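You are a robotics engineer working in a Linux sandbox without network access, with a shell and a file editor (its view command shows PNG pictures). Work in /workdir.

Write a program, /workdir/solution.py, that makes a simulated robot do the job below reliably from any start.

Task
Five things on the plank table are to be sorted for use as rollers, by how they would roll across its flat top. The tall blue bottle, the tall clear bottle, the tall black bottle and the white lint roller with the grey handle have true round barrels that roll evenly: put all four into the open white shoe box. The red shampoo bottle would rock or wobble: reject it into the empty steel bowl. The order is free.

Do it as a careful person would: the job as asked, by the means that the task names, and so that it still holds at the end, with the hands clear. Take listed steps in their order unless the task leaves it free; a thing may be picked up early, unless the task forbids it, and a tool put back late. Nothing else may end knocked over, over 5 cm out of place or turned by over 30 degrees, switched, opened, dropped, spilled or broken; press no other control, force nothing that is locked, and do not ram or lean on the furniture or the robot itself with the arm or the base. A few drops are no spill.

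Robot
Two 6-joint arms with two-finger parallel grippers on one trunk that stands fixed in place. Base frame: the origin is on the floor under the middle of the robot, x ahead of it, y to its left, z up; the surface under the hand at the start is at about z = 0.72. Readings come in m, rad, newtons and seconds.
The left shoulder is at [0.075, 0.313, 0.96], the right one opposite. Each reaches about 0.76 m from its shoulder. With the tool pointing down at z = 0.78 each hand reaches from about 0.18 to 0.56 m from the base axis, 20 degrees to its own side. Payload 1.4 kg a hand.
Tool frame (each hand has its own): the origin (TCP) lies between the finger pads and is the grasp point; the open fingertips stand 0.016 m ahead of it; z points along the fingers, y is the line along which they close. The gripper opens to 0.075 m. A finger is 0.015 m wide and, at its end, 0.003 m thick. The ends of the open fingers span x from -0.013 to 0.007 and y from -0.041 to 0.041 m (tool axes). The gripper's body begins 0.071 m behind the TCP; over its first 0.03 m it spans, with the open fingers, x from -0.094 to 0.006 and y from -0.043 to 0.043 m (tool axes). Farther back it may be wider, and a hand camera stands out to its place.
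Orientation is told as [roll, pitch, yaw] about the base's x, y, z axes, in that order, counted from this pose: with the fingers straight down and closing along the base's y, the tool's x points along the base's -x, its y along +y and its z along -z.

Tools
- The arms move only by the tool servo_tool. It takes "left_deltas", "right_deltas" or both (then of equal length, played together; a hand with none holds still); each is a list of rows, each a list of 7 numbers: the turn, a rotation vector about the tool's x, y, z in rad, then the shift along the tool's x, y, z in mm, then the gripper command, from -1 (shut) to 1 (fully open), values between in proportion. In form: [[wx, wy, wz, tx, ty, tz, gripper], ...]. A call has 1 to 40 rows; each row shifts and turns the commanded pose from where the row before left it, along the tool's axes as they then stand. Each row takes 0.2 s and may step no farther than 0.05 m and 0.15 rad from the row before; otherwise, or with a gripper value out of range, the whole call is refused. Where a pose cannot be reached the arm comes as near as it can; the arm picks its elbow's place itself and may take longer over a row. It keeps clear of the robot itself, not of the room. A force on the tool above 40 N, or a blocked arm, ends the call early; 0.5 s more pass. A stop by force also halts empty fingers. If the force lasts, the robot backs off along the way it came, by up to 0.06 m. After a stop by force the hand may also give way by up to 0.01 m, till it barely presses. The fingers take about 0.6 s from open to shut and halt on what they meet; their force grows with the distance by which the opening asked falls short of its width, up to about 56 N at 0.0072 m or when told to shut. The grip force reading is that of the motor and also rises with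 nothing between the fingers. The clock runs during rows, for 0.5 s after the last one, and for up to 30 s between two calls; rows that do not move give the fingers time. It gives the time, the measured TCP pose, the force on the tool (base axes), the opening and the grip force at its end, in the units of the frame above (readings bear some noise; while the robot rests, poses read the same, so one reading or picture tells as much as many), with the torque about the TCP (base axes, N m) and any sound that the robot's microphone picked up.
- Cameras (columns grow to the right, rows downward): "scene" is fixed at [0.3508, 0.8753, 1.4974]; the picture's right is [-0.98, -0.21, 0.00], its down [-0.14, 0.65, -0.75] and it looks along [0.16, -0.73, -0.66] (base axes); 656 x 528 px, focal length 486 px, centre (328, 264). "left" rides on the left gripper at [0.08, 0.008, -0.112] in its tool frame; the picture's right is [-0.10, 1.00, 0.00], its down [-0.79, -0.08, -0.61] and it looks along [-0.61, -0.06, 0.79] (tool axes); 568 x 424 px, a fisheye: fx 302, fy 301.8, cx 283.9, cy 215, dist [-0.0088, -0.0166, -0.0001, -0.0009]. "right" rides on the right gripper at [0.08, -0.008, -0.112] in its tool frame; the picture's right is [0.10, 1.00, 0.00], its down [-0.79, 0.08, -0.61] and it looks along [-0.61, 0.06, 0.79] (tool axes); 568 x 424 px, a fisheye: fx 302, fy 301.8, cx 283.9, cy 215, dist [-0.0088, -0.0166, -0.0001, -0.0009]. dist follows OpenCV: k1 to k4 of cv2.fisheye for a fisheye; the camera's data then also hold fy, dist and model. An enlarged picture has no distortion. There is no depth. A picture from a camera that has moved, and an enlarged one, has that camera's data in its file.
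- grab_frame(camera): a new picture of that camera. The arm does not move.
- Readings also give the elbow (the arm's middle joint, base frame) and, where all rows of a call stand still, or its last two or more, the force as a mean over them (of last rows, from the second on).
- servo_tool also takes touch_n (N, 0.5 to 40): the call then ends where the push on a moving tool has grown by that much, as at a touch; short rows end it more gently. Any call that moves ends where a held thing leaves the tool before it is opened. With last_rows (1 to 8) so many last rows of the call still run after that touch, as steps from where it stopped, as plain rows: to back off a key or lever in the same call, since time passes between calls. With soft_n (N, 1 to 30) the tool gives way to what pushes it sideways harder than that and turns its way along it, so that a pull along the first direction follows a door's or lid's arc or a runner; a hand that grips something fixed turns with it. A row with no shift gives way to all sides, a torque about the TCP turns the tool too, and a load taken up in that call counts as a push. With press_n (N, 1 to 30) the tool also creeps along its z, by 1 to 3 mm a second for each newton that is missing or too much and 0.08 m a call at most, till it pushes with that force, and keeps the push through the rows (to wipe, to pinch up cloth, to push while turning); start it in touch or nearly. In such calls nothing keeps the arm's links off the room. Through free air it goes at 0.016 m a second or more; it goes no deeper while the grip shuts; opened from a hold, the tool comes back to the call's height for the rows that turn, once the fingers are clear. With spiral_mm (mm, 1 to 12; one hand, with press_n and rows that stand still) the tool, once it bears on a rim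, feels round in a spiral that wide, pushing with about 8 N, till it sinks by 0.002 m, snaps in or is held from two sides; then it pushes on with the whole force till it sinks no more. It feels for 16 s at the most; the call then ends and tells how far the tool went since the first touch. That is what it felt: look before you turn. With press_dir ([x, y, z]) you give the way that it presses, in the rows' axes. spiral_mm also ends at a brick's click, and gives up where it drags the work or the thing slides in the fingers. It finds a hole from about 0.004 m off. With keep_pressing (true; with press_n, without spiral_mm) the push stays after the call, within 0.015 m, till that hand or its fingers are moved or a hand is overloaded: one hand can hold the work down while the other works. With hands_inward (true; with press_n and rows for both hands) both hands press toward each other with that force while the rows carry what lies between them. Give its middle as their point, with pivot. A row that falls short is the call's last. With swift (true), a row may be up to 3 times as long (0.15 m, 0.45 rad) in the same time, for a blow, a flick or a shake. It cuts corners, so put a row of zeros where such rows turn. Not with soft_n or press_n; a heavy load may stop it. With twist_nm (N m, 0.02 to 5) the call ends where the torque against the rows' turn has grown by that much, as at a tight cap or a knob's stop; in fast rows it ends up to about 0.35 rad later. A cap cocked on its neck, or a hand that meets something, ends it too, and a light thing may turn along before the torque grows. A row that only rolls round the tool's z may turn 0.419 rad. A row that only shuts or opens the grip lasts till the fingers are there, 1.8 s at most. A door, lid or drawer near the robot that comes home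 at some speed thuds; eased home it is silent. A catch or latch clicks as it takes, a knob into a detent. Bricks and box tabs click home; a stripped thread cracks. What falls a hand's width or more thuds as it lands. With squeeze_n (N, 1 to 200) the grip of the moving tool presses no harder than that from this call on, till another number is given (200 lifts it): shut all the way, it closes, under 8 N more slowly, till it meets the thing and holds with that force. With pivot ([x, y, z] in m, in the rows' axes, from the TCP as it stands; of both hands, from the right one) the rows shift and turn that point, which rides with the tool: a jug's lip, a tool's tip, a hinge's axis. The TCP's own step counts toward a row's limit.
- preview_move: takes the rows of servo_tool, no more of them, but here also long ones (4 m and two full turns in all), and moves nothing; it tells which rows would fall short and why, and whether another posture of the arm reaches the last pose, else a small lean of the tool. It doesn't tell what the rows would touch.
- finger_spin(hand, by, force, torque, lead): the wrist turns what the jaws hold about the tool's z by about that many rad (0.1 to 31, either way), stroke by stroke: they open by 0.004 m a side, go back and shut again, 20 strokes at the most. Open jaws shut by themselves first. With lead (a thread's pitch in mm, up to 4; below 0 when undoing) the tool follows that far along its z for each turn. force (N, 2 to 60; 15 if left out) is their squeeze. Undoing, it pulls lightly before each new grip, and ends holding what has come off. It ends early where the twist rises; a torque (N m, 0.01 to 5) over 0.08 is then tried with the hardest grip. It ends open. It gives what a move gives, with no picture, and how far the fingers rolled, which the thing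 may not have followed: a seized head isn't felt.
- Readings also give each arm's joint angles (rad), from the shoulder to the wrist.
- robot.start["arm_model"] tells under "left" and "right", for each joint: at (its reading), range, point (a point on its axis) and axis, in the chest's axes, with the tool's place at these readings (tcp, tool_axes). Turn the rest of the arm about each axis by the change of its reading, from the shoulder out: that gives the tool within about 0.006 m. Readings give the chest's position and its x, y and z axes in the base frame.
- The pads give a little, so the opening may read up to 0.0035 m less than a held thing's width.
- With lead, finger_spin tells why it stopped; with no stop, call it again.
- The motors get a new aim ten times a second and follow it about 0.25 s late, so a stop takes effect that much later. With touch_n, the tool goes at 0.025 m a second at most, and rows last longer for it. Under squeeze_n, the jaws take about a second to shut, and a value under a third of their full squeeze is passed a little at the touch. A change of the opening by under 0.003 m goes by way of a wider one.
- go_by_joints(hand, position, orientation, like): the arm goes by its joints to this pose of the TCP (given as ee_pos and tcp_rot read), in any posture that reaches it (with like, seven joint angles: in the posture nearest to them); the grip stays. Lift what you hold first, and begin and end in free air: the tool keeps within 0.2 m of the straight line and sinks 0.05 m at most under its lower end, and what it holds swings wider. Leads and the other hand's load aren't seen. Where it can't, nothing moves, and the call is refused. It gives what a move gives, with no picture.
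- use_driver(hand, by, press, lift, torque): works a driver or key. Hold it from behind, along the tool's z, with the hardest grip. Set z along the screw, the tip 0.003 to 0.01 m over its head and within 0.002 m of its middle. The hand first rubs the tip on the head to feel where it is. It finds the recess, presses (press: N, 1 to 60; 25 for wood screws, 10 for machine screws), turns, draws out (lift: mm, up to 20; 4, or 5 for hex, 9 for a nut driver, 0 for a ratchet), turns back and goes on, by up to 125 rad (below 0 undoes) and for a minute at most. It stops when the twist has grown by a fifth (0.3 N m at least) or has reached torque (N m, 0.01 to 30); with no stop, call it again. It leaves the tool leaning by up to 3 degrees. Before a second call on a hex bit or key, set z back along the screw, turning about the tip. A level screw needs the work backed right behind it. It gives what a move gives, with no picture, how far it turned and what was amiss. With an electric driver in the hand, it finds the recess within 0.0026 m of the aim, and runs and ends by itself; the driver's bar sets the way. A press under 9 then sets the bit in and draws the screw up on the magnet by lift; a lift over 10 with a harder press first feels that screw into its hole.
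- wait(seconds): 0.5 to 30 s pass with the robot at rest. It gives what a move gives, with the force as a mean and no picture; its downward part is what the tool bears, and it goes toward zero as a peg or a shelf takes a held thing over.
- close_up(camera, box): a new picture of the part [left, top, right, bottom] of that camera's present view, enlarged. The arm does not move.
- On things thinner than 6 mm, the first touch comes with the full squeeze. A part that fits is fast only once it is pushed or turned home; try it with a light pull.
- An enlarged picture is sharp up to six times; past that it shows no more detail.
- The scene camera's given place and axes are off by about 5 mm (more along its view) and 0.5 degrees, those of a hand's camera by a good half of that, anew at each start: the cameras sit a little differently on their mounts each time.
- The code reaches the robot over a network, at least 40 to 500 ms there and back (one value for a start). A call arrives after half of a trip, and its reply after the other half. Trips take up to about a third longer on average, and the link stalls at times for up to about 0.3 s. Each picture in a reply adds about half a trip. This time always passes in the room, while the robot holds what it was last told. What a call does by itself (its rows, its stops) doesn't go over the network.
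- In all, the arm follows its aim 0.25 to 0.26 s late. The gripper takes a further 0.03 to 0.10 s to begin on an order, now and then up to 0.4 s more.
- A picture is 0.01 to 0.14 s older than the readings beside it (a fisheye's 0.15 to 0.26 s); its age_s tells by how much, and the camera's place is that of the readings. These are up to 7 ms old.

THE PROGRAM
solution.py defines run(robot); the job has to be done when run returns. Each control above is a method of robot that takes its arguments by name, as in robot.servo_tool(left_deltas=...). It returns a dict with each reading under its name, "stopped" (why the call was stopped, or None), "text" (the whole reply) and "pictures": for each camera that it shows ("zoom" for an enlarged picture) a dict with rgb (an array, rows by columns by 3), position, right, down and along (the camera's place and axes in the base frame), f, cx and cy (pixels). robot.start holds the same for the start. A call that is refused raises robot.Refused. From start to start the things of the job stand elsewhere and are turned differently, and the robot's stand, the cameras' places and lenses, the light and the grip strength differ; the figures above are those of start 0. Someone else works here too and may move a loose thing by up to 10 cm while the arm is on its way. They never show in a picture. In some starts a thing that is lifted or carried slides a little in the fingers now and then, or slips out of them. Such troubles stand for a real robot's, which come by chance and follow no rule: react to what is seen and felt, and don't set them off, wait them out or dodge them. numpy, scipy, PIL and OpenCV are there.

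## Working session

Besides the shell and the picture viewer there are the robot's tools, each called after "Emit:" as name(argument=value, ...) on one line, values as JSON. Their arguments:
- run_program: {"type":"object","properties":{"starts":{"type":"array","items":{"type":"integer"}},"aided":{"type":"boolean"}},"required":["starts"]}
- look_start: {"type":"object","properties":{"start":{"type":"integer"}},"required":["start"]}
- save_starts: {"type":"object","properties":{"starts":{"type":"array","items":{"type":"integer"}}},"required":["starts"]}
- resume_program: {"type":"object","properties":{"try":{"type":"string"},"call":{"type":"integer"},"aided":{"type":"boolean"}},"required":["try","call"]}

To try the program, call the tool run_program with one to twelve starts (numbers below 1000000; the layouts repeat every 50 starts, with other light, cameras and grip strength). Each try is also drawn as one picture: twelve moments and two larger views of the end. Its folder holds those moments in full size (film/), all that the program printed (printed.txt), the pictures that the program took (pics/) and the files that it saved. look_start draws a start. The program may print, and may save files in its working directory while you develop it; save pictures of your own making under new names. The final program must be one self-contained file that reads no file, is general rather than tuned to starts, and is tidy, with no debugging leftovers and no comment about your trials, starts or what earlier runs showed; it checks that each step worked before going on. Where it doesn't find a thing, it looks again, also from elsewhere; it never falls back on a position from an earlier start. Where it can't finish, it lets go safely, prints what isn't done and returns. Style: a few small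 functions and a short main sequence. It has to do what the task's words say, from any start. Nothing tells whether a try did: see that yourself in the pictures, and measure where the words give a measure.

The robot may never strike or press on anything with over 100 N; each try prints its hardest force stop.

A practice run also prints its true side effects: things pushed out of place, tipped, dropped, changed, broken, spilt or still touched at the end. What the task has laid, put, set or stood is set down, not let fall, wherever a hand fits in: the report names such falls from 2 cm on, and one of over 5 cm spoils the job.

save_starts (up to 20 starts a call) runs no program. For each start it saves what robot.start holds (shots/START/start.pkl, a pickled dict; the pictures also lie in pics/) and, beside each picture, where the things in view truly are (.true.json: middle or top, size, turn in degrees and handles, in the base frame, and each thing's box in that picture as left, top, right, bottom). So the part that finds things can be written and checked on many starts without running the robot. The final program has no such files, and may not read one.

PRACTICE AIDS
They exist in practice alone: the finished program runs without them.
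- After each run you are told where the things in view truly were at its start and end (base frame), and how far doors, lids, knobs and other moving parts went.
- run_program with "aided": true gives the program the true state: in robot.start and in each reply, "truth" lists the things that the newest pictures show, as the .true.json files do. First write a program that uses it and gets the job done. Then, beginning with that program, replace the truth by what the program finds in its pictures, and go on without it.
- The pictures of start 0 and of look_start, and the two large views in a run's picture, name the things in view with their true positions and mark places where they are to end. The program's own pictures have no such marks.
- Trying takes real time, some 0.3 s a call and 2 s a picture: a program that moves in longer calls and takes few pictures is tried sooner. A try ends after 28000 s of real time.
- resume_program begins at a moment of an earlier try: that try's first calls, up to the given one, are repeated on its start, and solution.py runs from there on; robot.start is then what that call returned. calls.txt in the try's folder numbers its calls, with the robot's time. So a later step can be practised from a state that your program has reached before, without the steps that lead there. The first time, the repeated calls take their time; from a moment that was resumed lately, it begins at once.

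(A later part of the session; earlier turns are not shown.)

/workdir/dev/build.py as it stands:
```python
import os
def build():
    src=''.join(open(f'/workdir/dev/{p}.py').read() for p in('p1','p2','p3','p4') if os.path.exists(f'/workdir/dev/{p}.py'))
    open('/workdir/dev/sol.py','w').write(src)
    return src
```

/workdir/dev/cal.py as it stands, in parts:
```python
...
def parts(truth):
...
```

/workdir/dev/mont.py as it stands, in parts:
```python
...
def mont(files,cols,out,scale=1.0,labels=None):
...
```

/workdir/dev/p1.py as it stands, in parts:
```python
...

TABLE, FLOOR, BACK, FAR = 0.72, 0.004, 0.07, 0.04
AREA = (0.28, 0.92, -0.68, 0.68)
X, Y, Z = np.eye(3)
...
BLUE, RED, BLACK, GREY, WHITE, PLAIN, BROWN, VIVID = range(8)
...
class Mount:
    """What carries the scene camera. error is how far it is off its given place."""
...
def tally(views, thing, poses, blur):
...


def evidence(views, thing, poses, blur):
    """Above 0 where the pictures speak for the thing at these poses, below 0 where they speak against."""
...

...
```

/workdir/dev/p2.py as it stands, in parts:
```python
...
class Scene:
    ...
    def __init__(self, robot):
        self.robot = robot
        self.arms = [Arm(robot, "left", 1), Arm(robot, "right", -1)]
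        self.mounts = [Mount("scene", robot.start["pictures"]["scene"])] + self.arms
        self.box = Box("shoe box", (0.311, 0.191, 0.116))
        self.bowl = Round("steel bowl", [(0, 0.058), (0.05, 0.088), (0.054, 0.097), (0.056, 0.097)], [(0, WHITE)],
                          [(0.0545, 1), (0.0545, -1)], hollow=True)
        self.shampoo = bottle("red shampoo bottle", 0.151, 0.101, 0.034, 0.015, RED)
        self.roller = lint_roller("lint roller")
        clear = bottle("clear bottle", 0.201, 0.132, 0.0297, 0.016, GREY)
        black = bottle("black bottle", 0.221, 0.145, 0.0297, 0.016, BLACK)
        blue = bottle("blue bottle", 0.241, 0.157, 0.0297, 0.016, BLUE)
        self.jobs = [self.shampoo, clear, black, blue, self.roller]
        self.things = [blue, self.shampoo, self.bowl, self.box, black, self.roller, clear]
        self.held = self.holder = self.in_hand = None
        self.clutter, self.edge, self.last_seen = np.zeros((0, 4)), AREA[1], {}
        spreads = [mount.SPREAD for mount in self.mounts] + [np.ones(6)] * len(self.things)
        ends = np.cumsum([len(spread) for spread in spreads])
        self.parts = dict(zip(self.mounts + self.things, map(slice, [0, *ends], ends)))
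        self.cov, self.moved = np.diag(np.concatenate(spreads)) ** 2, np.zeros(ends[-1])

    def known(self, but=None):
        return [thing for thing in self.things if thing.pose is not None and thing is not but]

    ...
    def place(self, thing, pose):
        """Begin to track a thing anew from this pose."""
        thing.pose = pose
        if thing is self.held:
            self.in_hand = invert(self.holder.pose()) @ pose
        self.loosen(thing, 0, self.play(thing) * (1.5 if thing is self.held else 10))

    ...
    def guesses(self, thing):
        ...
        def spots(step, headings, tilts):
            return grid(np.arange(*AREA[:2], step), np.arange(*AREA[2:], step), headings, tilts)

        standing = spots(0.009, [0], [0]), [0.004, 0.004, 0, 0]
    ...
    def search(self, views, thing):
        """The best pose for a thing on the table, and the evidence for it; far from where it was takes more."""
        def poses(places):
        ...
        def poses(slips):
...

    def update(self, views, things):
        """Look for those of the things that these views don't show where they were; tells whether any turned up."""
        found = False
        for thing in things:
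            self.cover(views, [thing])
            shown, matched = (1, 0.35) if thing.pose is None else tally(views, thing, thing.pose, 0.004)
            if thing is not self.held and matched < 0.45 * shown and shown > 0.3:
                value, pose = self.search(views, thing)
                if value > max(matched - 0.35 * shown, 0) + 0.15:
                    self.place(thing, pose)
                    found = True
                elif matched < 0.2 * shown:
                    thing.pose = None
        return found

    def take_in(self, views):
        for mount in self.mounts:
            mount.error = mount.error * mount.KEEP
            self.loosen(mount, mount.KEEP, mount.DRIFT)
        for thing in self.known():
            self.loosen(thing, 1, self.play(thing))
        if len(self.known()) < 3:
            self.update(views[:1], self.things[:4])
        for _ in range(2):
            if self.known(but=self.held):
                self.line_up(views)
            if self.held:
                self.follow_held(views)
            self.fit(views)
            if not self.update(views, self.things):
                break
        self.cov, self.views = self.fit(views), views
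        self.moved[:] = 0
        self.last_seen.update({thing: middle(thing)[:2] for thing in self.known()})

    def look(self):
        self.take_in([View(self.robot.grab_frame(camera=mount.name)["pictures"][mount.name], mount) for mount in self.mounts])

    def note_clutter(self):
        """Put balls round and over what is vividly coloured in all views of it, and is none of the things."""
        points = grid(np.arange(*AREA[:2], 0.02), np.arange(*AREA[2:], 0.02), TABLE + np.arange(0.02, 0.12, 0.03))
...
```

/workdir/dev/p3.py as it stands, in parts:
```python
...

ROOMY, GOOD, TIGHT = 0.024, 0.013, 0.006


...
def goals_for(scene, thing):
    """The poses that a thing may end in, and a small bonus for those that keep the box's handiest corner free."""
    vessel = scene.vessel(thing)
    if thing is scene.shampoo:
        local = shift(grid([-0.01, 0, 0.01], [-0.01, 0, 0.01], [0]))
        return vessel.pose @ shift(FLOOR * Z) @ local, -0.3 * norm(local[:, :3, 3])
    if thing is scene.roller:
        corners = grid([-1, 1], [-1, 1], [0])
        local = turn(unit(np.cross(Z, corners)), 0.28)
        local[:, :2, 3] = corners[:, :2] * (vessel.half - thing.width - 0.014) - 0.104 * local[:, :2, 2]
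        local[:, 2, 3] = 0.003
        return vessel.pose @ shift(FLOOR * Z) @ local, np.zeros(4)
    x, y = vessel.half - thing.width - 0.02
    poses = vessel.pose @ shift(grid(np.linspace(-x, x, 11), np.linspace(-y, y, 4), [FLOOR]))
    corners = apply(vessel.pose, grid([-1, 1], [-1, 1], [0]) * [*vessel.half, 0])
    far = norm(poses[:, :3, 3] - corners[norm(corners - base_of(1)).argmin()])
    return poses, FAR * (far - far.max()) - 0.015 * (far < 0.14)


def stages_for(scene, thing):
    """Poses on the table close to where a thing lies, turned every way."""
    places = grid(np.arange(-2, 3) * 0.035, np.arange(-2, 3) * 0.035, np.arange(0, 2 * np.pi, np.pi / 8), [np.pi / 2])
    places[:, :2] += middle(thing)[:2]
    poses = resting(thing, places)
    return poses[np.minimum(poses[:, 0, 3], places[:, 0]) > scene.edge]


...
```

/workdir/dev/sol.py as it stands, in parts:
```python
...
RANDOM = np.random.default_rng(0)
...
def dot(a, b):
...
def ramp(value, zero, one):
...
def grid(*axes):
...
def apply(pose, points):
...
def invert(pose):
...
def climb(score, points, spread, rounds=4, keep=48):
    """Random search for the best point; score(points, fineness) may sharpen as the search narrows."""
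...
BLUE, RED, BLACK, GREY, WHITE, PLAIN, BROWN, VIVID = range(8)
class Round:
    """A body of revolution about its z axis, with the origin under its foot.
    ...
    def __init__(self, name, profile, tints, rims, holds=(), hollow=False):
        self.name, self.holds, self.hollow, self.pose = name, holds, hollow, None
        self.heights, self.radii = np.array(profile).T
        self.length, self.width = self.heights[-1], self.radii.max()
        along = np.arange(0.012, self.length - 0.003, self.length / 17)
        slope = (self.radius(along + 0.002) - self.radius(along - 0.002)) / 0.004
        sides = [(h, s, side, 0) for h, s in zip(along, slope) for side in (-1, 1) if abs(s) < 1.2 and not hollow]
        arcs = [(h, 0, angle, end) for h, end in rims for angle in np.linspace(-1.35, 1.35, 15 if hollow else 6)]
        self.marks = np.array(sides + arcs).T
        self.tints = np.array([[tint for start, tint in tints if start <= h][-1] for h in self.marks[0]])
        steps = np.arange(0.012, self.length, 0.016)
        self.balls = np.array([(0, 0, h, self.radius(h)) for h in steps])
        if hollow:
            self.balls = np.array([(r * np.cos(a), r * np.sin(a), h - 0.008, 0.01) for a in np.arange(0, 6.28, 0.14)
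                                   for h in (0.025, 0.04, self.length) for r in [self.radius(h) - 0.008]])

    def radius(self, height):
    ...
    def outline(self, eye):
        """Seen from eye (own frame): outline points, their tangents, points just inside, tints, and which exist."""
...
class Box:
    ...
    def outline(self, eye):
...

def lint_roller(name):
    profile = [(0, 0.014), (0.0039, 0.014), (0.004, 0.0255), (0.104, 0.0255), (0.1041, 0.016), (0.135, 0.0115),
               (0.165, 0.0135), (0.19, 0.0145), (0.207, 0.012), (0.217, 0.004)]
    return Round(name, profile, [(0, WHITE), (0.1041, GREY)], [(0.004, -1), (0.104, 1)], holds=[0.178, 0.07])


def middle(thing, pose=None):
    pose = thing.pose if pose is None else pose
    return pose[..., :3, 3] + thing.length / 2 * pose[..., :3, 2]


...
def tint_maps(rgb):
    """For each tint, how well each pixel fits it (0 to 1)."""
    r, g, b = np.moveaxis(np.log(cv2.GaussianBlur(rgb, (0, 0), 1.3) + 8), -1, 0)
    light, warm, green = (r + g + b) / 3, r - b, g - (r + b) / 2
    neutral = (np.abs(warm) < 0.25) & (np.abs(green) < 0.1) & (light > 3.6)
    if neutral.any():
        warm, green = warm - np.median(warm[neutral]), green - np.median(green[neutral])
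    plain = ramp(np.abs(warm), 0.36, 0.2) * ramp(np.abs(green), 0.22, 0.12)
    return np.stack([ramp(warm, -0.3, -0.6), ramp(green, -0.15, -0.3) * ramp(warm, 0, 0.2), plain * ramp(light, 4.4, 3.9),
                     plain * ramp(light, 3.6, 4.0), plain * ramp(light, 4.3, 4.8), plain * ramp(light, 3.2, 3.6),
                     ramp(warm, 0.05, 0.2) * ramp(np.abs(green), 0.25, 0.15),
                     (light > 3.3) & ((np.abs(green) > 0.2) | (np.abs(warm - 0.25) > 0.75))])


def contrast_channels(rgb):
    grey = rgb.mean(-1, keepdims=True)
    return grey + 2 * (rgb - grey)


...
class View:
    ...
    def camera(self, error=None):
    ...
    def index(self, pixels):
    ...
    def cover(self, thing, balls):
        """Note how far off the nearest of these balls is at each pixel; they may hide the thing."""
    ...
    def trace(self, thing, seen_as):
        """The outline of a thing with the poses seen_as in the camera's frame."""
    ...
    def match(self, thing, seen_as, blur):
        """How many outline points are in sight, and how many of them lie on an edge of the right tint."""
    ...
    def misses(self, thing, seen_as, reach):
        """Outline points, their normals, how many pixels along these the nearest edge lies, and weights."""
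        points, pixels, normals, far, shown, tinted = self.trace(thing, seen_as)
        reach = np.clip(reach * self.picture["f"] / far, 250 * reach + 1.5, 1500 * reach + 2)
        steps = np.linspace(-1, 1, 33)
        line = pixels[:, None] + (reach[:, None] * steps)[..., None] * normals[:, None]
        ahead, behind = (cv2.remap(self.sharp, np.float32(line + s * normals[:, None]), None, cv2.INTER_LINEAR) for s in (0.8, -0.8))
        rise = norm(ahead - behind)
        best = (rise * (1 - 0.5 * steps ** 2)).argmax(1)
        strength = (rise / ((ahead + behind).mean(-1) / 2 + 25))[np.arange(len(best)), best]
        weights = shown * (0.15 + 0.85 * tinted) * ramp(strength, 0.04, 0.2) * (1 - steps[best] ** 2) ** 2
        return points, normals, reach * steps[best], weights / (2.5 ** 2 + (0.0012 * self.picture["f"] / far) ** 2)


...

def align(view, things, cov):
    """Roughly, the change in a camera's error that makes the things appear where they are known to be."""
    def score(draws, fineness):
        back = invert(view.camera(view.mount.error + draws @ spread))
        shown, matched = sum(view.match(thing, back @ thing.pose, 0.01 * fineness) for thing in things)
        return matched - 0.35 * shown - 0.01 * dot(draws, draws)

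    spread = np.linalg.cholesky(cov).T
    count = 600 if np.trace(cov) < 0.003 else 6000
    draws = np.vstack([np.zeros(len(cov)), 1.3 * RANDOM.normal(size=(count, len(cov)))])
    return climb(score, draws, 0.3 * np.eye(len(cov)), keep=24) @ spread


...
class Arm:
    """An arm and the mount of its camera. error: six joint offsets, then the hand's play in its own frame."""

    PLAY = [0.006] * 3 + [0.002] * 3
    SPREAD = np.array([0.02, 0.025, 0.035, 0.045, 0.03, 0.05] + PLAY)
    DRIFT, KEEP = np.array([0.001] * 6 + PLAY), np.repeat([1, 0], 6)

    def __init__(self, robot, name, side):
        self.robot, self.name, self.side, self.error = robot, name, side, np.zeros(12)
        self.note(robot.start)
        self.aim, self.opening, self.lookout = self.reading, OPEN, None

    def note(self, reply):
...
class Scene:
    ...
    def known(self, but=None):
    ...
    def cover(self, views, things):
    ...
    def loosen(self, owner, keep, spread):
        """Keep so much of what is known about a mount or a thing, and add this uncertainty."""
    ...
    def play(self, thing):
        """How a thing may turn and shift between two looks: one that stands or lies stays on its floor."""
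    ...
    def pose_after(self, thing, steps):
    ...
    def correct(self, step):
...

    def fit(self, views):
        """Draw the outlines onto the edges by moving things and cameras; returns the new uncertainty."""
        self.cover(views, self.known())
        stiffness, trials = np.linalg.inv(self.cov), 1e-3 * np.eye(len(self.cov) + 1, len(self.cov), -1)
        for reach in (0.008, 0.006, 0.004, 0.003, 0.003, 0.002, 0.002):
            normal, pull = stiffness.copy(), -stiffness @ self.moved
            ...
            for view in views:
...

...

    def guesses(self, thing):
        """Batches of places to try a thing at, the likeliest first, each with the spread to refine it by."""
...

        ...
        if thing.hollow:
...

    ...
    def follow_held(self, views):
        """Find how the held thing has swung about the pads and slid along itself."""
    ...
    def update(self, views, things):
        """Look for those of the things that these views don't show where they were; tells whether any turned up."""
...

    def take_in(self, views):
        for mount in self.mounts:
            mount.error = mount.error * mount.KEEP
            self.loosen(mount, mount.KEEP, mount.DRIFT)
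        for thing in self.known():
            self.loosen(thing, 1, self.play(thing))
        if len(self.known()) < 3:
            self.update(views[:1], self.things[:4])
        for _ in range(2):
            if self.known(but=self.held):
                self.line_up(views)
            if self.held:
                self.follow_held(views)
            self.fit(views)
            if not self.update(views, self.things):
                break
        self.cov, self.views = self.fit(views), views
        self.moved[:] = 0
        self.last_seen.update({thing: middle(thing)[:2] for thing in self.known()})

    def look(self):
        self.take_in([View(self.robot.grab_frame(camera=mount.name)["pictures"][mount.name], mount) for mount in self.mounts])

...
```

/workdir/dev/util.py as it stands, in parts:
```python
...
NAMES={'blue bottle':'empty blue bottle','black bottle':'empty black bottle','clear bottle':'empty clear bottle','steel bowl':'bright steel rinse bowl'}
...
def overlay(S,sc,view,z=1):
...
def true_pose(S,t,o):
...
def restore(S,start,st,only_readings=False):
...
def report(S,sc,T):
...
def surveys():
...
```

```bash
cd /workdir/dev; python3 - <<'E'
s=open('p1.py').read()
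s=s[:s.index('def align(')].rstrip('\n')+'\n'
s=s.replace("return points, normals, reach * steps[best], weights / (2.5","return points, normals * shown[:, None], reach * steps[best], weights / (2.5")
open('p1.py','w').write(s)
s=open('p2.py').read()
a=s.index('    def fit(self, views):');b=s.index('    def guesses(self')
s=s[:a]+'''    def compare(self, view, things, reach):
        """For the outline points in a view: how they move with each unknown, how far they miss, and their weights."""
        trials, columns = 1e-3 * np.eye(len(self.cov) + 1, len(self.cov), -1), []
        back = invert(view.camera(view.mount.error + trials[:, self.parts[view.mount]]))
        for thing in things:
            seen_as = back @ self.pose_after(thing, trials)
            points, normals, misses, weights = view.misses(thing, seen_as[0], reach)
            pixels = view.pixels(apply(seen_as, points))
            columns.append(np.vstack([dot(pixels[1:] - pixels[0], normals) / 1e-3, misses, weights]))
        *slopes, misses, weights = np.hstack(columns)
        return np.array(slopes), misses, weights

    def fit(self, views):
        """Draw the outlines onto the edges by moving things and cameras; returns the new uncertainty."""
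        self.cover(views, self.known())
        stiffness = np.linalg.inv(self.cov)
        for reach in (0.008, 0.006, 0.004, 0.003, 0.003, 0.002, 0.002):
            normal, pull = stiffness.copy(), -stiffness @ self.moved
            for view in views if self.known() else []:
                slopes, misses, weights = self.compare(view, self.known(), reach)
                normal += slopes * weights @ slopes.T
                pull += slopes @ (weights * misses)
            self.correct(np.linalg.solve(normal, pull))
        return np.linalg.inv(normal)

    def line_up(self, view, cov):
        """Bring a view roughly into line with the known things, searching the ways it is least sure of."""
        def score(draws, fineness):
            steps = draws @ ways
            back = invert(view.camera(view.mount.error + steps[:, self.parts[view.mount]]))
            shown, matched = sum(view.match(thing, back @ self.pose_after(thing, steps), 0.01 * fineness) for thing in things)
            return matched - 0.35 * shown - 0.01 * dot(draws, draws)

        things, root = self.known(but=self.held), np.linalg.cholesky(cov).T
        if things:
            self.cover([view], things)
            turns, sizes, _ = np.linalg.svd(root @ self.compare(view, things, 0.002)[0], full_matrices=False)
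            ways = turns.T[:8] @ root
            draws = np.vstack([np.zeros(8), 1.5 * RANDOM.normal(size=(int(np.clip(30 * sizes[0], 500, 6000)), 8))])
            self.correct(climb(score, draws, 0.4 * np.eye(8), 5, 32) @ ways)

'''+s[b:]
a=s.index('    def take_in(self');b=s.index('    def look(self')
s=s[:a]+'''    def take_in(self, views):
        for mount in self.mounts:
            mount.error = mount.error * mount.KEEP
            self.loosen(mount, mount.KEEP, mount.DRIFT)
        for thing in self.known():
            self.loosen(thing, 1, self.play(thing))
        if self.held:
            self.follow_held([view for view in views if view.mount is self.holder])
        if not self.last_seen:
            self.update(views[:1], self.things[:4])
        for count, view in enumerate(views):
            self.line_up(view, self.fit(views[:count]))
            if not self.last_seen:
                self.fit(views[:count + 1])
                self.update(views[:count + 1], self.things)
        self.fit(views)
        self.update(views, self.things)
        self.cov, self.views = self.fit(views), views
        self.moved[:] = 0
        self.last_seen.update({thing: middle(thing)[:2] for thing in self.known()})

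'''+s[b:]
open('p2.py','w').write(s)
E
cat > t16.py <<'E'
from util import *
from build import build;build()
import sol as S
k,n=int(sys.argv[1]),int(sys.argv[2])
for s,start,data,T in surveys()[k::n]:
    if len(sys.argv)>4 and s not in eval(sys.argv[4]): continue
    for i,order in eval(sys.argv[3]):
        if i>=len(data): continue
        d=data[i];sc=restore(S,start,d['before'],True)
        V=[S.View(d['pics'][m.name],m) for m in sc.mounts]
        t0=time.time();sc.take_in([V[int(j)] for j in order])
        pv=[sum((v.match(t,S.invert(v.camera())@t.pose,.003) for t in sc.known()),np.full(2,1e-6)) for v in V]
        E=np.array([(S.middle(t)-T[NAMES.get(t.name,t.name)]['centre'])[:2] for t in sc.known()])*1000
        bad=len(E)<7 or np.abs(E-np.median(E,0)).max()>9
        print('%2d'%s,i,order,'%2ds'%(time.time()-t0),'BAD '+report(S,sc,T) if bad else 'ok %s'%np.median(E,0).round(),' '.join('%d'%(100*m/sh) for sh,m in pv),flush=True)
E
export OMP_NUM_THREADS=1; A="[(0,'210'),(0,'120')]"; timeout 570 python3 t16.py 0 2 "$A" > o1.txt 2>&1 & sleep 1; timeout 570 python3 t16.py 1 2 "$A" > o2.txt 2>&1; wait; cat o1.txt o2.txt
```

```text
 1 0 210  6s ok [-4. -4.] 78 85 82
 1 0 120  7s BAD blu 13,-2 3.0/77|red 13,-2 2.5/73|ste 13,-2 2.8/96|sho 13,-2 1.5/75|bla 13,-2 2.5/76|lin 17,3 2.9/76|cle -4,-692 2.5/53 67 82 78
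15 0 210 28s BAD blu 9,1 2.1/79|red 6,3 2.0/62|ste 11,4 2.2/94|sho 11,1 1.6/67|bla 10,2 2.1/58|lin 78,-776 2.1/51|cle 9,1 2.5/70 70 84 54
15 0 120  9s ok [ 3. -3.] 78 86 75
19 0 210  6s ok [-4.  2.] 77 87 82
19 0 120 19s BAD blu 60,-27 2.2/91|red 35,-25 1.8/72|ste 16,-23 3.0/65|sho 21,-25 1.4/50|bla 41,-22 2.5/60|lin 69,-27 2.6/51|cle 48,-25 2.0/74 69 58 72
22 0 210 11s BAD blu 12,8 2.4/93|red 12,7 2.6/84|ste 10,8 3.0/92|sho 13,8 1.6/75|bla 12,6 2.8/70|lin 16,19 1.5/87|cle 12,8 2.2/83 85 85 80
22 0 120  7s ok [ 6. -4.] 85 86 81
24 0 210  8s ok [-9.  1.] 83 84 80
24 0 120  5s BAD blu 0,-2 2.6/93|red 0,-3 3.0/84|ste 2,-1 2.9/95|sho -1,-3 1.6/79|bla 0,-2 2.4/72|lin -6,-4 2.1/67|cle -31,-662 3.0/54 75 83 75
12 0 210 11s ok [-5. -6.] 76 85 84
12 0 120  5s ok [-0. -4.] 77 86 84
17 0 210  6s ok [-2. -1.] 72 90 84
17 0 120  5s ok [0. 0.] 72 90 84
20 0 210 10s BAD blu 23,-6 2.2/92|red 17,-4 2.1/75|ste 12,-3 2.3/94|sho 21,-7 1.5/80|bla 18,-4 2.3/76|lin 29,3 3.0/71|cle 78,-384 2.4/49 65 86 76
20 0 120 11s BAD blu -10,4 2.2/91|red -10,4 2.1/73|ste -9,6 3.0/95|sho -9,3 1.5/78|bla -8,4 2.3/77|lin -8,10 3.0/77|cle -45,-658 2.8/50 71 84 75
 5 0 210  6s ok [9. 3.] 88 85 82
 5 0 120  5s ok [-1. -4.] 88 85 82
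 6 0 210  8s ok [ 1. -1.] 87 89 82
 6 0 120  7s ok [1. 1.] 86 89 82
 8 0 210 10s ok [-9. -1.] 80 84 79
 8 0 120 12s BAD blu 29,-11 2.2/90|red 18,-11 2.4/75|ste 14,-11 3.0/93|sho 22,-13 1.1/71|bla 22,-10 2.1/68|lin 53,0 2.8/62|cle 23,-11 2.2/79 77 77 80
10 0 210  9s ok [ 2. -3.] 81 85 78
10 0 120  7s BAD blu -2,1 2.7/75|red -1,1 2.1/81|ste 0,1 3.0/97|sho -2,0 1.8/81|bla 0,1 2.6/73|lin -4,4 2.9/71|cle 29,-711 2.9/58 78 84 67
 4 0 210  6s ok [ 4. -3.] 77 85 83
 4 0 120  5s ok [-2. -4.] 78 85 83
11 0 210  8s ok [ 3. -1.] 80 85 80
11 0 120  5s ok [ 7. -4.] 79 85 80
16 0 210  8s ok [ 5. -1.] 77 81 80
16 0 120 14s ok [-1. -0.] 76 81 81
21 0 210  7s ok [ 1. -4.] 83 85 79
21 0 120  7s ok [-5. -2.] 83 85 79
23 0 210  9s ok [7. 3.] 86 87 83
23 0 120  5s ok [ 3. -1.] 86 87 83
25 0 210 10s ok [1. 4.] 78 86 80
25 0 120 19s ok [-19.  11.] 78 84 79
14 0 210 11s BAD blu 16,20 2.4/59|red 10,9 2.5/77|ste 13,12 3.0/94|sho 7,9 1.0/83|bla 8,8 2.7/69|lin 7,17 2.8/65|cle 8,9 2.2/79 72 72 80
14 0 120  8s BAD blu 5,0 2.5/92|red 10,0 2.6/75|ste 14,0 3.0/95|sho 7,2 1.1/84|bla 7,0 2.7/70|lin 4,-4 2.8/87|cle -29,-603 3.0/59 77 86 75
18 0 210  6s ok [10. -1.] 77 83 85
18 0 120  8s BAD blu 4,1 2.8/86|red 6,0 2.9/72|ste 7,2 2.9/94|sho 5,3 1.5/74|bla 5,1 2.4/58|lin 4,0 2.1/89|cle -16,-672 2.5/58 71 78 80
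 3 0 210 10s ok [-1.  1.] 88 82 79
 3 0 120  6s BAD blu 1,-2 3.0/92|red 1,-3 3.0/77|ste 1,-3 3.0/96|sho 3,-4 1.5/86|bla 1,-4 1.9/70|lin 0,0 2.7/71|cle -25,-699 3.0/58 81 80 74
50 0 210  7s ok [-5. -2.] 75 86 84
50 0 120  5s ok [ 4. -7.] 75 86 84
 7 0 210  9s ok [-1. -1.] 86 87 79
 7 0 120  5s ok [-2.  3.] 87 87 79
 9 0 210  7s ok [-5. -2.] 79 86 77
 9 0 120  5s ok [-1. -2.] 79 87 77
 2 0 210  9s ok [8. 3.] 80 87 83
 2 0 120  7s ok [ 2. -1.] 79 87 83
```

```bash
cd /workdir/dev; cat > t17.py <<'E'
from util import *
from build import build;build()
import sol as S,os
ims=[];cams=pickle.load(open('cams.pkl','rb'))
for s,start,data,T in surveys():
    if s not in (1,15,22,24,21,23): continue
    for n in (0,2):
        d=data[n];sc=restore(S,start,d['before'],True)
        for t in sc.things: t.pose=true_pose(S,t,T[NAMES.get(t.name,t.name)])
        for m,e in zip(sc.mounts,cams[s,n]): m.error=e
        v=S.View(d['pics']['left'],sc.arms[0])
        im=overlay(S,sc,v,3);u,w=(v.pixels(S.apply(S.invert(v.camera()),S.middle(sc.roller)[None]))[0]*3).astype(int)
        im=cv2.copyMakeBorder(im,200,200,200,200,0);ims.append(im[w:w+400,u:u+400])
mont(ims,4,'m1.png',1)
E
OMP_NUM_THREADS=1 python3 t17.py
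```

```text
(no output)
```

View /workdir/dev/m1.png

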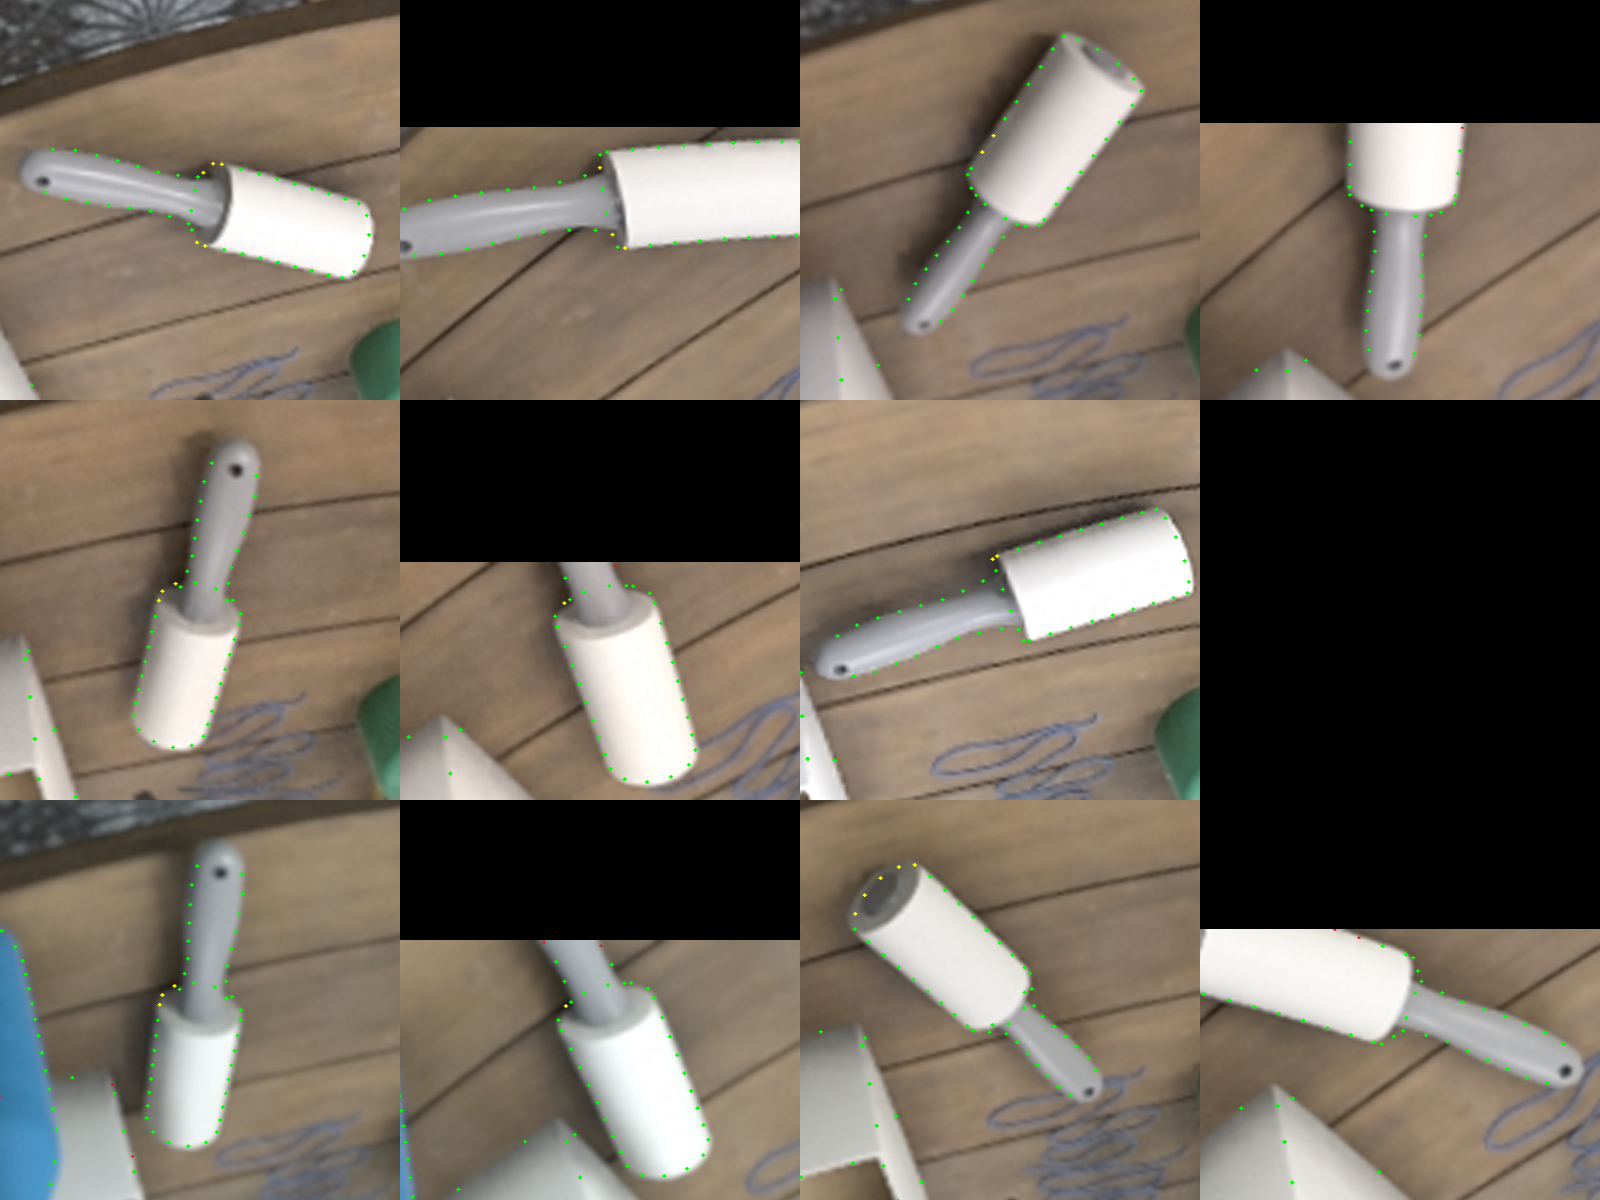

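```bash
cd /workdir/dev; python3 - <<'E'
s=open('p1.py').read()
a=s.index('def lint_roller');b=s.index('def middle(')
s=s[:a]+'''def lint_roller(name):
    profile = [(0, 0.0245), (0.001, 0.0255), (0.1, 0.0255), (0.1001, 0.0155), (0.125, 0.0108), (0.14, 0.0115),
               (0.165, 0.0135), (0.19, 0.0145), (0.207, 0.012), (0.214, 0.007), (0.217, 0.002)]
    return Round(name, profile, [(0, PLAIN), (0.003, WHITE), (0.099, PLAIN)], [(0.001, -1), (0.1, 1), (0.2155, 1)],
                 holds=[0.178, 0.065])


'''+s[b:]
s=s.replace('''arcs = [(h, 0, angle, end) for h, end in rims for angle in np.linspace(-1.35, 1.35, 15 if hollow else 6)]''','''arcs = [(h, 0, 2.7 * ((k + 0.5) / count - 0.5), end) for h, end in rims
                for count in [min(int(self.radius(h) / 0.005) + 2, 15)] for k in range(count)]''')
open('p1.py','w').write(s)
E
cat > t12.py <<'E'
from util import *
from build import build;build()
import sol as S
res={};cams={};cols={}
for s,start,data,T in surveys():
    for n,d in enumerate(data[:2]):
        sc=restore(S,start,d['before'],True)
        for t in sc.things: t.pose=true_pose(S,t,T[NAMES.get(t.name,t.name)]);sc.loosen(t,0,np.full(6,1e-5))
        V=[S.View(d['pics'][m.name],m) for m in sc.mounts];sc.views=V
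        for v in V: sc.line_up(v,sc.cov)
        sc.fit(V);sc.fit(V)
        cams[s,n]=[m.error.copy() for m in sc.mounts]
        if n==0 and 'v' in sys.argv: print(s,'scene err',(sc.mounts[0].error*1000).round(0),report(S,sc,T))
        for v in V:
            r,g,b=np.moveaxis(np.log(cv2.GaussianBlur(v.rgb,(0,0),1.3)+8),-1,0);light,warm,green=(r+g+b)/3,r-b,g-(r+b)/2
            ne=(np.abs(warm)<.25)&(np.abs(green)<.1)&(light>3.6);C=np.stack([light,warm-np.median(warm[ne]),green-np.median(green[ne])],-1)
            for t in sc.things:
                sa=S.invert(v.camera())@t.pose
                pts,nrm,miss,w=v.misses(t,sa,.003)
                _,px,_,far,sh,ti=v.trace(t,sa)
                inner=v.pixels(S.apply(sa,t.outline(S.invert(sa)[:3,3])[2]))
                cols.setdefault(t.name,[]).append(np.column_stack([C[v.index(inner)],ti])[sh])
                sg=np.sign(S.dot(px-inner,nrm))
                if v is not V[0]: res.setdefault(t.name,[]).append([miss*sg*far/302*1000,w,sh,ti*sh])
pickle.dump(cams,open('cams.pkl','wb'))
for t in sc.things:
    c=np.vstack(cols[t.name]);print(t.name,'tint %.2f'%c[:,3].mean(),*[np.percentile(c[:,k],[1,5,25,50,75,95,99]).round(2) for k in range(3)])
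t=sc.roller
r=np.array(res[t.name]);m=(r[:,0]*r[:,1]).sum(0)/(r[:,1].sum(0)+1e-9);ti=r[:,3].sum(0)/(r[:,2].sum(0)+1e-9)
key=[(round(h*1000),int(e)) for h,e in zip(t.marks[0],t.marks[3])]
print(t.name,' '.join('%d%s:%.1f(%d)'%(k[0],'se'[abs(k[1])],np.mean([m[i] for i in range(len(key)) if key[i]==k]),10*np.mean([ti[i] for i in range(len(key)) if key[i]==k])) for k in dict.fromkeys(key)))
for j in range(3): print('rms',(np.sqrt((np.array([c[j] for (s,n),c in cams.items() if n==0])**2).mean(0))*1000).round(1))
E
OMP_NUM_THREADS=1 python3 t12.py
```

```text
blue bottle tint 0.98 [3.16 3.54 3.89 4.16 4.45 4.89 5.14] [-1.29 -1.24 -1.1  -0.97 -0.82 -0.61 -0.41] [-0.01  0.03  0.08  0.13  0.17  0.22  0.25]
red shampoo bottle tint 0.93 [3.28 3.45 3.76 4.02 4.29 4.65 4.85] [0.21 0.34 0.55 0.72 0.83 0.91 0.96] [-0.74 -0.67 -0.56 -0.47 -0.36 -0.21 -0.07]
steel bowl tint 1.00 [4.75 4.91 5.25 5.4  5.5  5.57 5.57] [-0.09 -0.05 -0.03 -0.01  0.01  0.05  0.1 ] [-0.04 -0.03 -0.01 -0.01  0.    0.01  0.02]
shoe box tint 0.97 [4.04 4.27 4.67 4.93 5.13 5.41 5.54] [-0.04 -0.01  0.02  0.08  0.4   0.46  0.49] [-0.04 -0.03 -0.01  0.    0.03  0.06  0.07]
black bottle tint 0.83 [2.69 2.88 3.21 3.42 3.67 4.03 4.48] [-0.11 -0.08 -0.03  0.05  0.2   0.35  0.41] [-0.12 -0.07 -0.03 -0.02 -0.    0.05  0.12]
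lint roller tint 0.95 [3.87 4.14 4.66 4.94 5.25 5.5  5.56] [-0.22 -0.06 -0.03  0.01  0.04  0.09  0.13] [-0.04 -0.04 -0.03 -0.02 -0.01  0.    0.04]
clear bottle tint 0.99 [4.01 4.1  4.27 4.43 4.73 5.28 5.43] [-0.22 -0.13 -0.07 -0.04  0.    0.11  0.17] [-0.04 -0.03 -0.02 -0.01  0.    0.01  0.02]
lint roller 12s:0.3(8) 25s:0.3(9) 38s:0.4(9) 50s:0.3(9) 63s:0.4(9) 76s:0.4(8) 89s:0.4(7) 114s:-0.3(9) 127s:-0.1(9) 140s:-0.3(9) 152s:-0.1(9) 165s:0.0(9) 178s:-0.1(9) 191s:-0.6(9) 203s:0.1(9) 1e:0.1(9) 100e:-0.1(9) 216e:0.5(9)
rms [4.  4.3 3.8 1.6 1.5 1.7]
rms [11.1 19.4 12.6 17.  18.9 29.4  1.4  1.   0.5  0.4  0.5  0.2]
rms [11.4 14.7  8.  19.9 19.6 37.4  1.5  0.9  0.6  0.3  0.5  0.2]
```

```bash
cd /workdir/dev; python3 - <<'E'
s=open('p1.py').read()
old=s[s.index("    plain = ramp(np.abs(warm), 0.36"):s.index("def contrast_channels")]
new='''    plain, dull = (ramp(np.abs(warm), limit + 0.15, limit) * ramp(np.abs(green), 0.22, 0.12) for limit in (0.18, 0.32))
    return np.stack([ramp(warm, -0.3, -0.6), ramp(green, -0.15, -0.3) * ramp(warm, 0, 0.2), dull * ramp(light, 4.3, 3.9),
                     plain * ramp(light, 3.6, 4.0), plain * ramp(light, 4.3, 4.8), plain * ramp(light, 3.2, 3.6),
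                     ramp(warm, 0.05, 0.2) * ramp(np.abs(green), 0.25, 0.15),
                     (light > 3.3) & ((np.abs(green) > 0.2) | (np.abs(warm - 0.25) > 0.75))])


'''
open('p1.py','w').write(s.replace(old,new))
s=open('p2.py').read()
s=s.replace("[0.02, 0.025, 0.035, 0.045, 0.03, 0.05]","[0.016, 0.024, 0.022, 0.03, 0.026, 0.045]")
open('p2.py','w').write(s)
E
cat > t18.py <<'E'
from util import *
from build import build;build()
import sol as S
ims=[];cams=pickle.load(open('cams.pkl','rb'))
for s,start,data,T in surveys()[::2]:
    d=data[0];sc=restore(S,start,d['before'],True)
    for t in sc.things: t.pose=true_pose(S,t,T[NAMES.get(t.name,t.name)])
    for m,e in zip(sc.mounts,cams[s,0]): m.error=e
    V=[S.View(d['pics'][m.name],m) for m in sc.mounts];sc.cover(V,[None])
    xs,ys=np.arange(.2,1,.004),np.arange(-.8,.8,.004)
    P=S.grid(xs,ys,[.72]);ch=[]
    for v in V:
        i=v.index(v.pixels(S.apply(S.invert(v.camera()),P)))
        ch.append(np.where(v.depths[None][i]>2,v.tints[S.BROWN][i],.4).reshape(len(xs),-1))
    im=(np.stack(ch,-1)*255).astype(np.uint8)[::-1,::-1].copy()
    cv2.putText(im,'%d %s'%(s,T['shoe box']['centre'][:2]),(5,15),0,.5,(255,0,0),2);ims.append(im)
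mont(ims[:12],3,'m1.png',1.2)
E
OMP_NUM_THREADS=1 python3 t18.py
```

```text
(no output)
```

View /workdir/dev/m1.png

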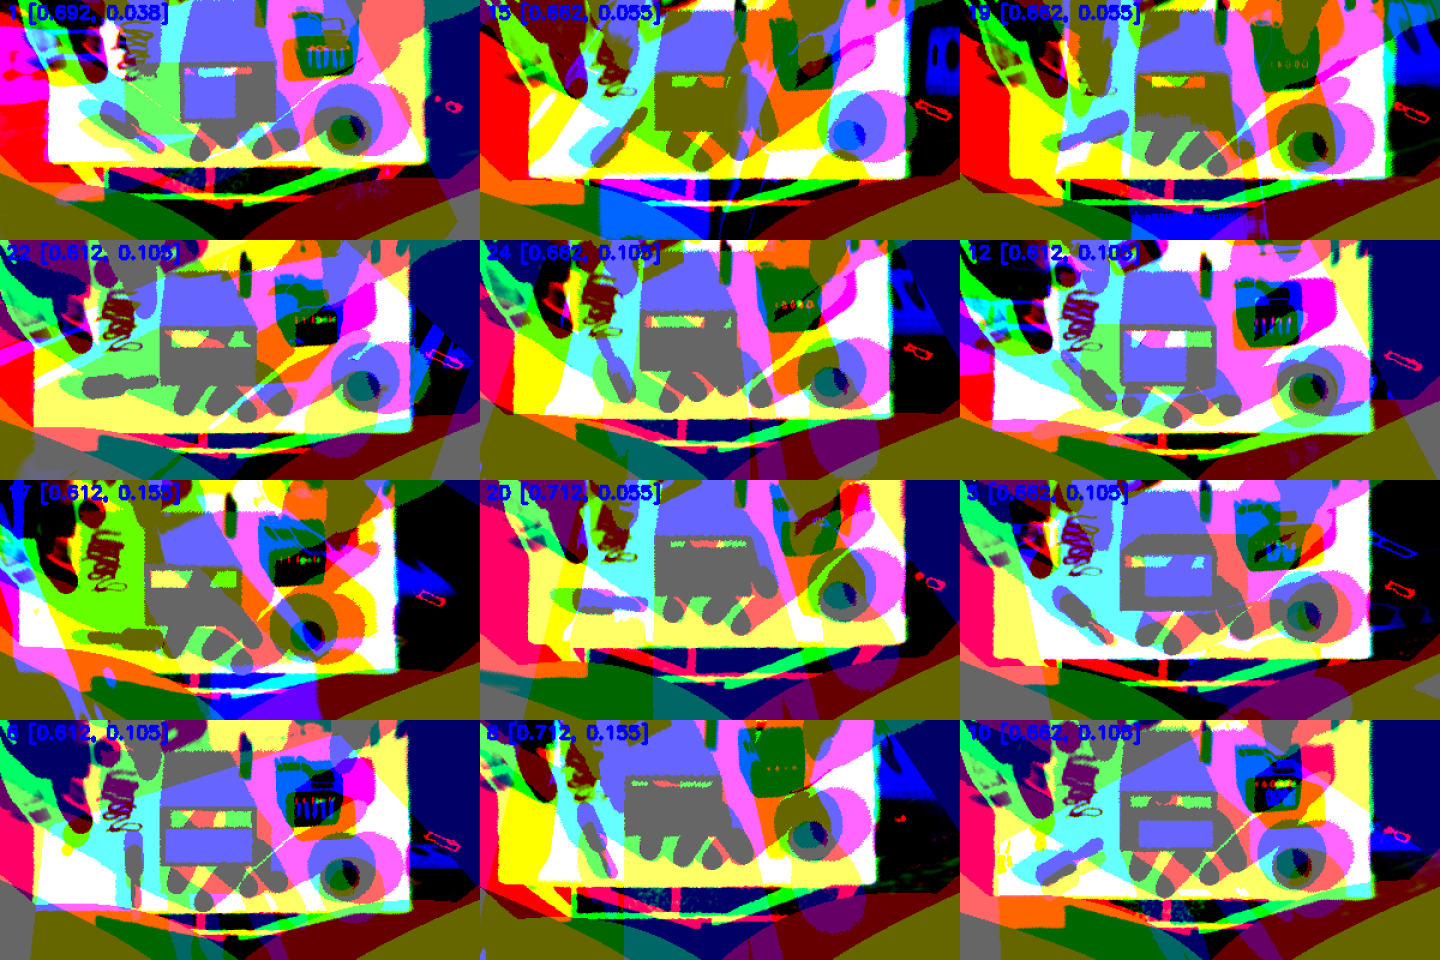

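```bash
cd /workdir/dev; python3 - <<'E'
s=open('p1.py').read()
s=s.replace('''TABLE, FLOOR, BACK, FAR = 0.72, 0.004, 0.07, 0.04
AREA = (0.28, 0.92, -0.68, 0.68)''','''TABLE, TABLE_WIDTH, FLOOR = 0.72, 1.26, 0.003
AREA = (0.28, 0.92, -0.68, 0.68)''')
open('p1.py','w').write(s)
s=open('p3.py').read()
s=s.replace("ROOMY, GOOD, TIGHT = 0.024, 0.013, 0.006","ROOMY, GOOD, TIGHT = 0.024, 0.013, 0.006\nBACK = 0.07").replace("FAR * (far","0.04 * (far")
s=s.replace("return poses[np.minimum(poses[:, 0, 3], places[:, 0]) > scene.edge]","return poses[scene.on_table(poses[:, :3, 3], 0.04) & scene.on_table(places, 0.06)]")
open('p3.py','w').write(s)
s=open('p2.py').read()
a=s.index("        self.clutter, self.edge, self.last_seen");b=s.index("    def known(self")
s=s[:a]+'''        self.clutter, self.last_seen = np.zeros((0, 4)), {}
        self.forget()

    def forget(self):
        for thing in self.things:
            thing.pose = None
        for mount in self.mounts:
            mount.error = 0 * mount.SPREAD
        spreads = [mount.SPREAD for mount in self.mounts] + [np.ones(6)] * len(self.things)
        ends = np.cumsum([len(spread) for spread in spreads])
        self.parts = dict(zip(self.mounts + self.things, map(slice, [0, *ends], ends)))
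        self.cov, self.moved, self.table = np.diag(np.concatenate(spreads)) ** 2, np.zeros(ends[-1]), (AREA[0], 0)

    def on_table(self, points, margin):
        """table holds the x of its near edge and the y of its middle."""
        return (points[:, 0] > self.table[0] + margin) & (np.abs(points[:, 1] - self.table[1]) < TABLE_WIDTH / 2 - margin)

'''+s[b:]
s=s.replace('''Mount("scene", robot.start["pictures"]["scene"])] + self.arms''','''Mount("scene", robot.start["pictures"]["scene"]), *self.arms]''')
s=s.replace("(1.5 if thing is self.held else 10)","(1.5 if thing is self.held else 15)")
s=s.replace('''            return grid(np.arange(*AREA[:2], step), np.arange(*AREA[2:], step), headings, tilts)
''','''            places = grid(np.arange(*AREA[:2], step), np.arange(*AREA[2:], step), headings, tilts)
            return places[self.on_table(places, 0.025)]
''')
a=s.index('    def update(self, views')
s=s[:a]+'''    def update(self, views, things):
        """Look for those of the things that these views don't show where they were."""
        for thing in things:
            self.cover(views, [thing])
            shown, matched = (1, 0.35) if thing.pose is None else tally(views, thing, thing.pose, 0.004)
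            if thing is not self.held and matched < 0.58 * shown and shown > 0.3:
                value, pose = self.search(views, thing)
                if value > max(matched - 0.35 * shown, 0) + 0.15:
                    self.place(thing, pose)
                elif matched < 0.25 * shown:
                    thing.pose = None

    def votes(self, views, points, tint):
        """In how many views each point is in the open, and in how many of these it has the tint."""
        self.cover(views, [None])
        spots = [(view, view.index(view.pixels(apply(invert(view.camera()), points)))) for view in views]
        return sum((view.depths[None][index] > 2) * np.stack([np.ones(len(points)), view.tints[tint][index]]) for view, index in spots)

    def find_table(self, views):
        def wood_on(table):
            self.table = table
            return self.on_table(spots, 0) @ (wooden - 0.55 * shown)

        spots = grid(np.arange(0.2, 0.7, 0.01), np.arange(-0.85, 0.85, 0.01), [TABLE])
        shown, wooden = self.votes(views, spots, BROWN)
        self.table = max(grid(np.arange(0.245, 0.6, 0.01), np.arange(-0.205, 0.2, 0.01)), key=wood_on)

    def find_clutter(self, views):
        """Put balls round and over what is vividly coloured in all views of it, and is none of the things."""
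        points = grid(np.arange(*AREA[:2], 0.02), np.arange(*AREA[2:], 0.02), TABLE + np.arange(0.02, 0.12, 0.03))
        shown, vivid = self.votes(views, points, VIVID)
        points = points[(shown > 1) & (vivid == shown)]
        points = np.vstack([points, points + (points[:, 2:] - TABLE) * 0.6 * Z])
        self.clutter = np.column_stack([points, np.full(len(points), 0.018)])

    def find_things(self, views):
        """With nothing known: begin from each view in turn, and keep what then fits all views best."""
        tries = []
        for order in (views[first:] + views[:first] for first in range(len(views))):
            self.forget()
            for count, view in enumerate(order):
                self.line_up(view, self.fit(order[:count]))
                self.update(order[:count + 1], self.things[:4])
            self.fit(views)
            self.find_table(views)
            self.update(views, self.things)
            self.fit(views)
            value = sum(evidence(views, thing, thing.pose, 0.003) for thing in self.known())
            tries.append((value, self.table, self.moved, {thing: thing.pose for thing in self.known()}))
        self.forget()
        _, self.table, moved, poses = max(tries, key=lambda found: found[0])
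        self.correct(moved)
        for thing, pose in poses.items():
            self.place(thing, pose)

    def take_in(self, views):
        for mount in self.mounts:
            mount.error = mount.error * mount.KEEP
            self.loosen(mount, mount.KEEP, mount.DRIFT)
        for thing in self.known():
            self.loosen(thing, 1, self.play(thing))
        if self.held:
            self.follow_held([view for view in views if view.mount is self.holder])
        elif len(self.known()) < 4:
            self.find_things(views)
        for count, view in enumerate(views):
            self.line_up(view, self.fit(views[:count]))
        self.fit(views)
        self.update(views, self.things)
        self.cov, self.views = self.fit(views), views
        self.moved[:] = 0
        self.last_seen.update({thing: middle(thing)[:2] for thing in self.known()})

    def look(self):
        self.take_in([View(self.robot.grab_frame(camera=mount.name)["pictures"][mount.name], mount) for mount in self.mounts])
'''
open('p2.py','w').write(s)
s=open('t16.py').read()
s=s.replace("'ok %s'%np.median(E,0).round(),","'ok %s %d'%(np.median(E,0).round(),np.abs(E-np.median(E,0)).max()),np.round(sc.table-np.array(T['shoe box']['centre'][:2]),2),")
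open('t16.py','w').write(s)
E
export OMP_NUM_THREADS=1; A="[(0,'012')]"; timeout 570 python3 t16.py 0 2 "$A" > o1.txt 2>&1 & sleep 1; timeout 570 python3 t16.py 1 2 "$A" > o2.txt 2>&1; wait; cat o1.txt o2.txt
```

```text
 1 0 012 21s ok [ 3. -3.] 1 [-0.25 -0.03] 78 86 85
15 0 012 46s ok [-2. -2.] 1 [-0.26 -0.05] 78 88 80
19 0 012 47s ok [-3.  0.] 0 [-0.27 -0.05] 79 87 85
22 0 012 23s ok [-2. -3.] 1 [-0.26 -0.05] 86 87 87
24 0 012 18s ok [-2. -3.] 3 [-0.27 -0.05] 84 87 84
12 0 012 18s ok [ 3. -3.] 1 [-0.26 -0.05] 78 87 86
17 0 012 18s ok [0. 1.] 2 [-0.26 -0.04] 71 90 86
20 0 012 29s ok [-0. -3.] 2 [-0.27 -0.05] 80 86 85
 5 0 012 17s ok [-4. -3.] 1 [-0.27 -0.05] 87 87 85
 6 0 012 19s ok [ 2. -3.] 4 [-0.26 -0.04] 87 90 83
 8 0 012 25s ok [-3. -0.] 2 [-0.28 -0.04] 83 86 82
10 0 012 21s ok [ 2. -0.] 1 [-0.27 -0.05] 83 86 82
 4 0 012 15s ok [-6. -2.] 2 [-0.27 -0.05] 78 88 86
11 0 012 19s ok [-4. -2.] 1 [-0.27 -0.05] 80 88 84
16 0 012 28s ok [ 5. -2.] 2 [-0.26 -0.05] 76 82 85
21 0 012 17s ok [-2. -4.] 1 [-0.26 -0.05] 85 86 83
23 0 012 21s BAD blu 1,0 2.6/94|red 1,0 2.6/87|ste 2,1 2.9/97|sho 0,0 1.3/86|bla 2,0 2.3/82|lin 13,-2 1.3/73|cle 0,0 2.2/77 [-0.27 -0.04] 87 87 86
25 0 012 19s ok [-1.  1.] 2 [-0.28 -0.04] 79 88 83
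14 0 012 19s ok [-2.  4.] 4 [-0.26 -0.04] 82 90 82
18 0 012 17s ok [-1. -3.] 1 [-0.26 -0.05] 77 85 87
 3 0 012 17s ok [-4. -1.] 2 [-0.26 -0.04] 89 86 82
50 0 012 17s ok [ 0. -2.] 3 [-0.27 -0.1 ] 79 87 89
 7 0 012 20s ok [-1.  2.] 0 [-0.26 -0.04] 86 87 82
 9 0 012 16s ok [ 2. -2.] 1 [-0.26 -0.05] 83 88 80
 2 0 012 17s ok [0. 1.] 2 [-0.27 -0.04] 82 88 86
```

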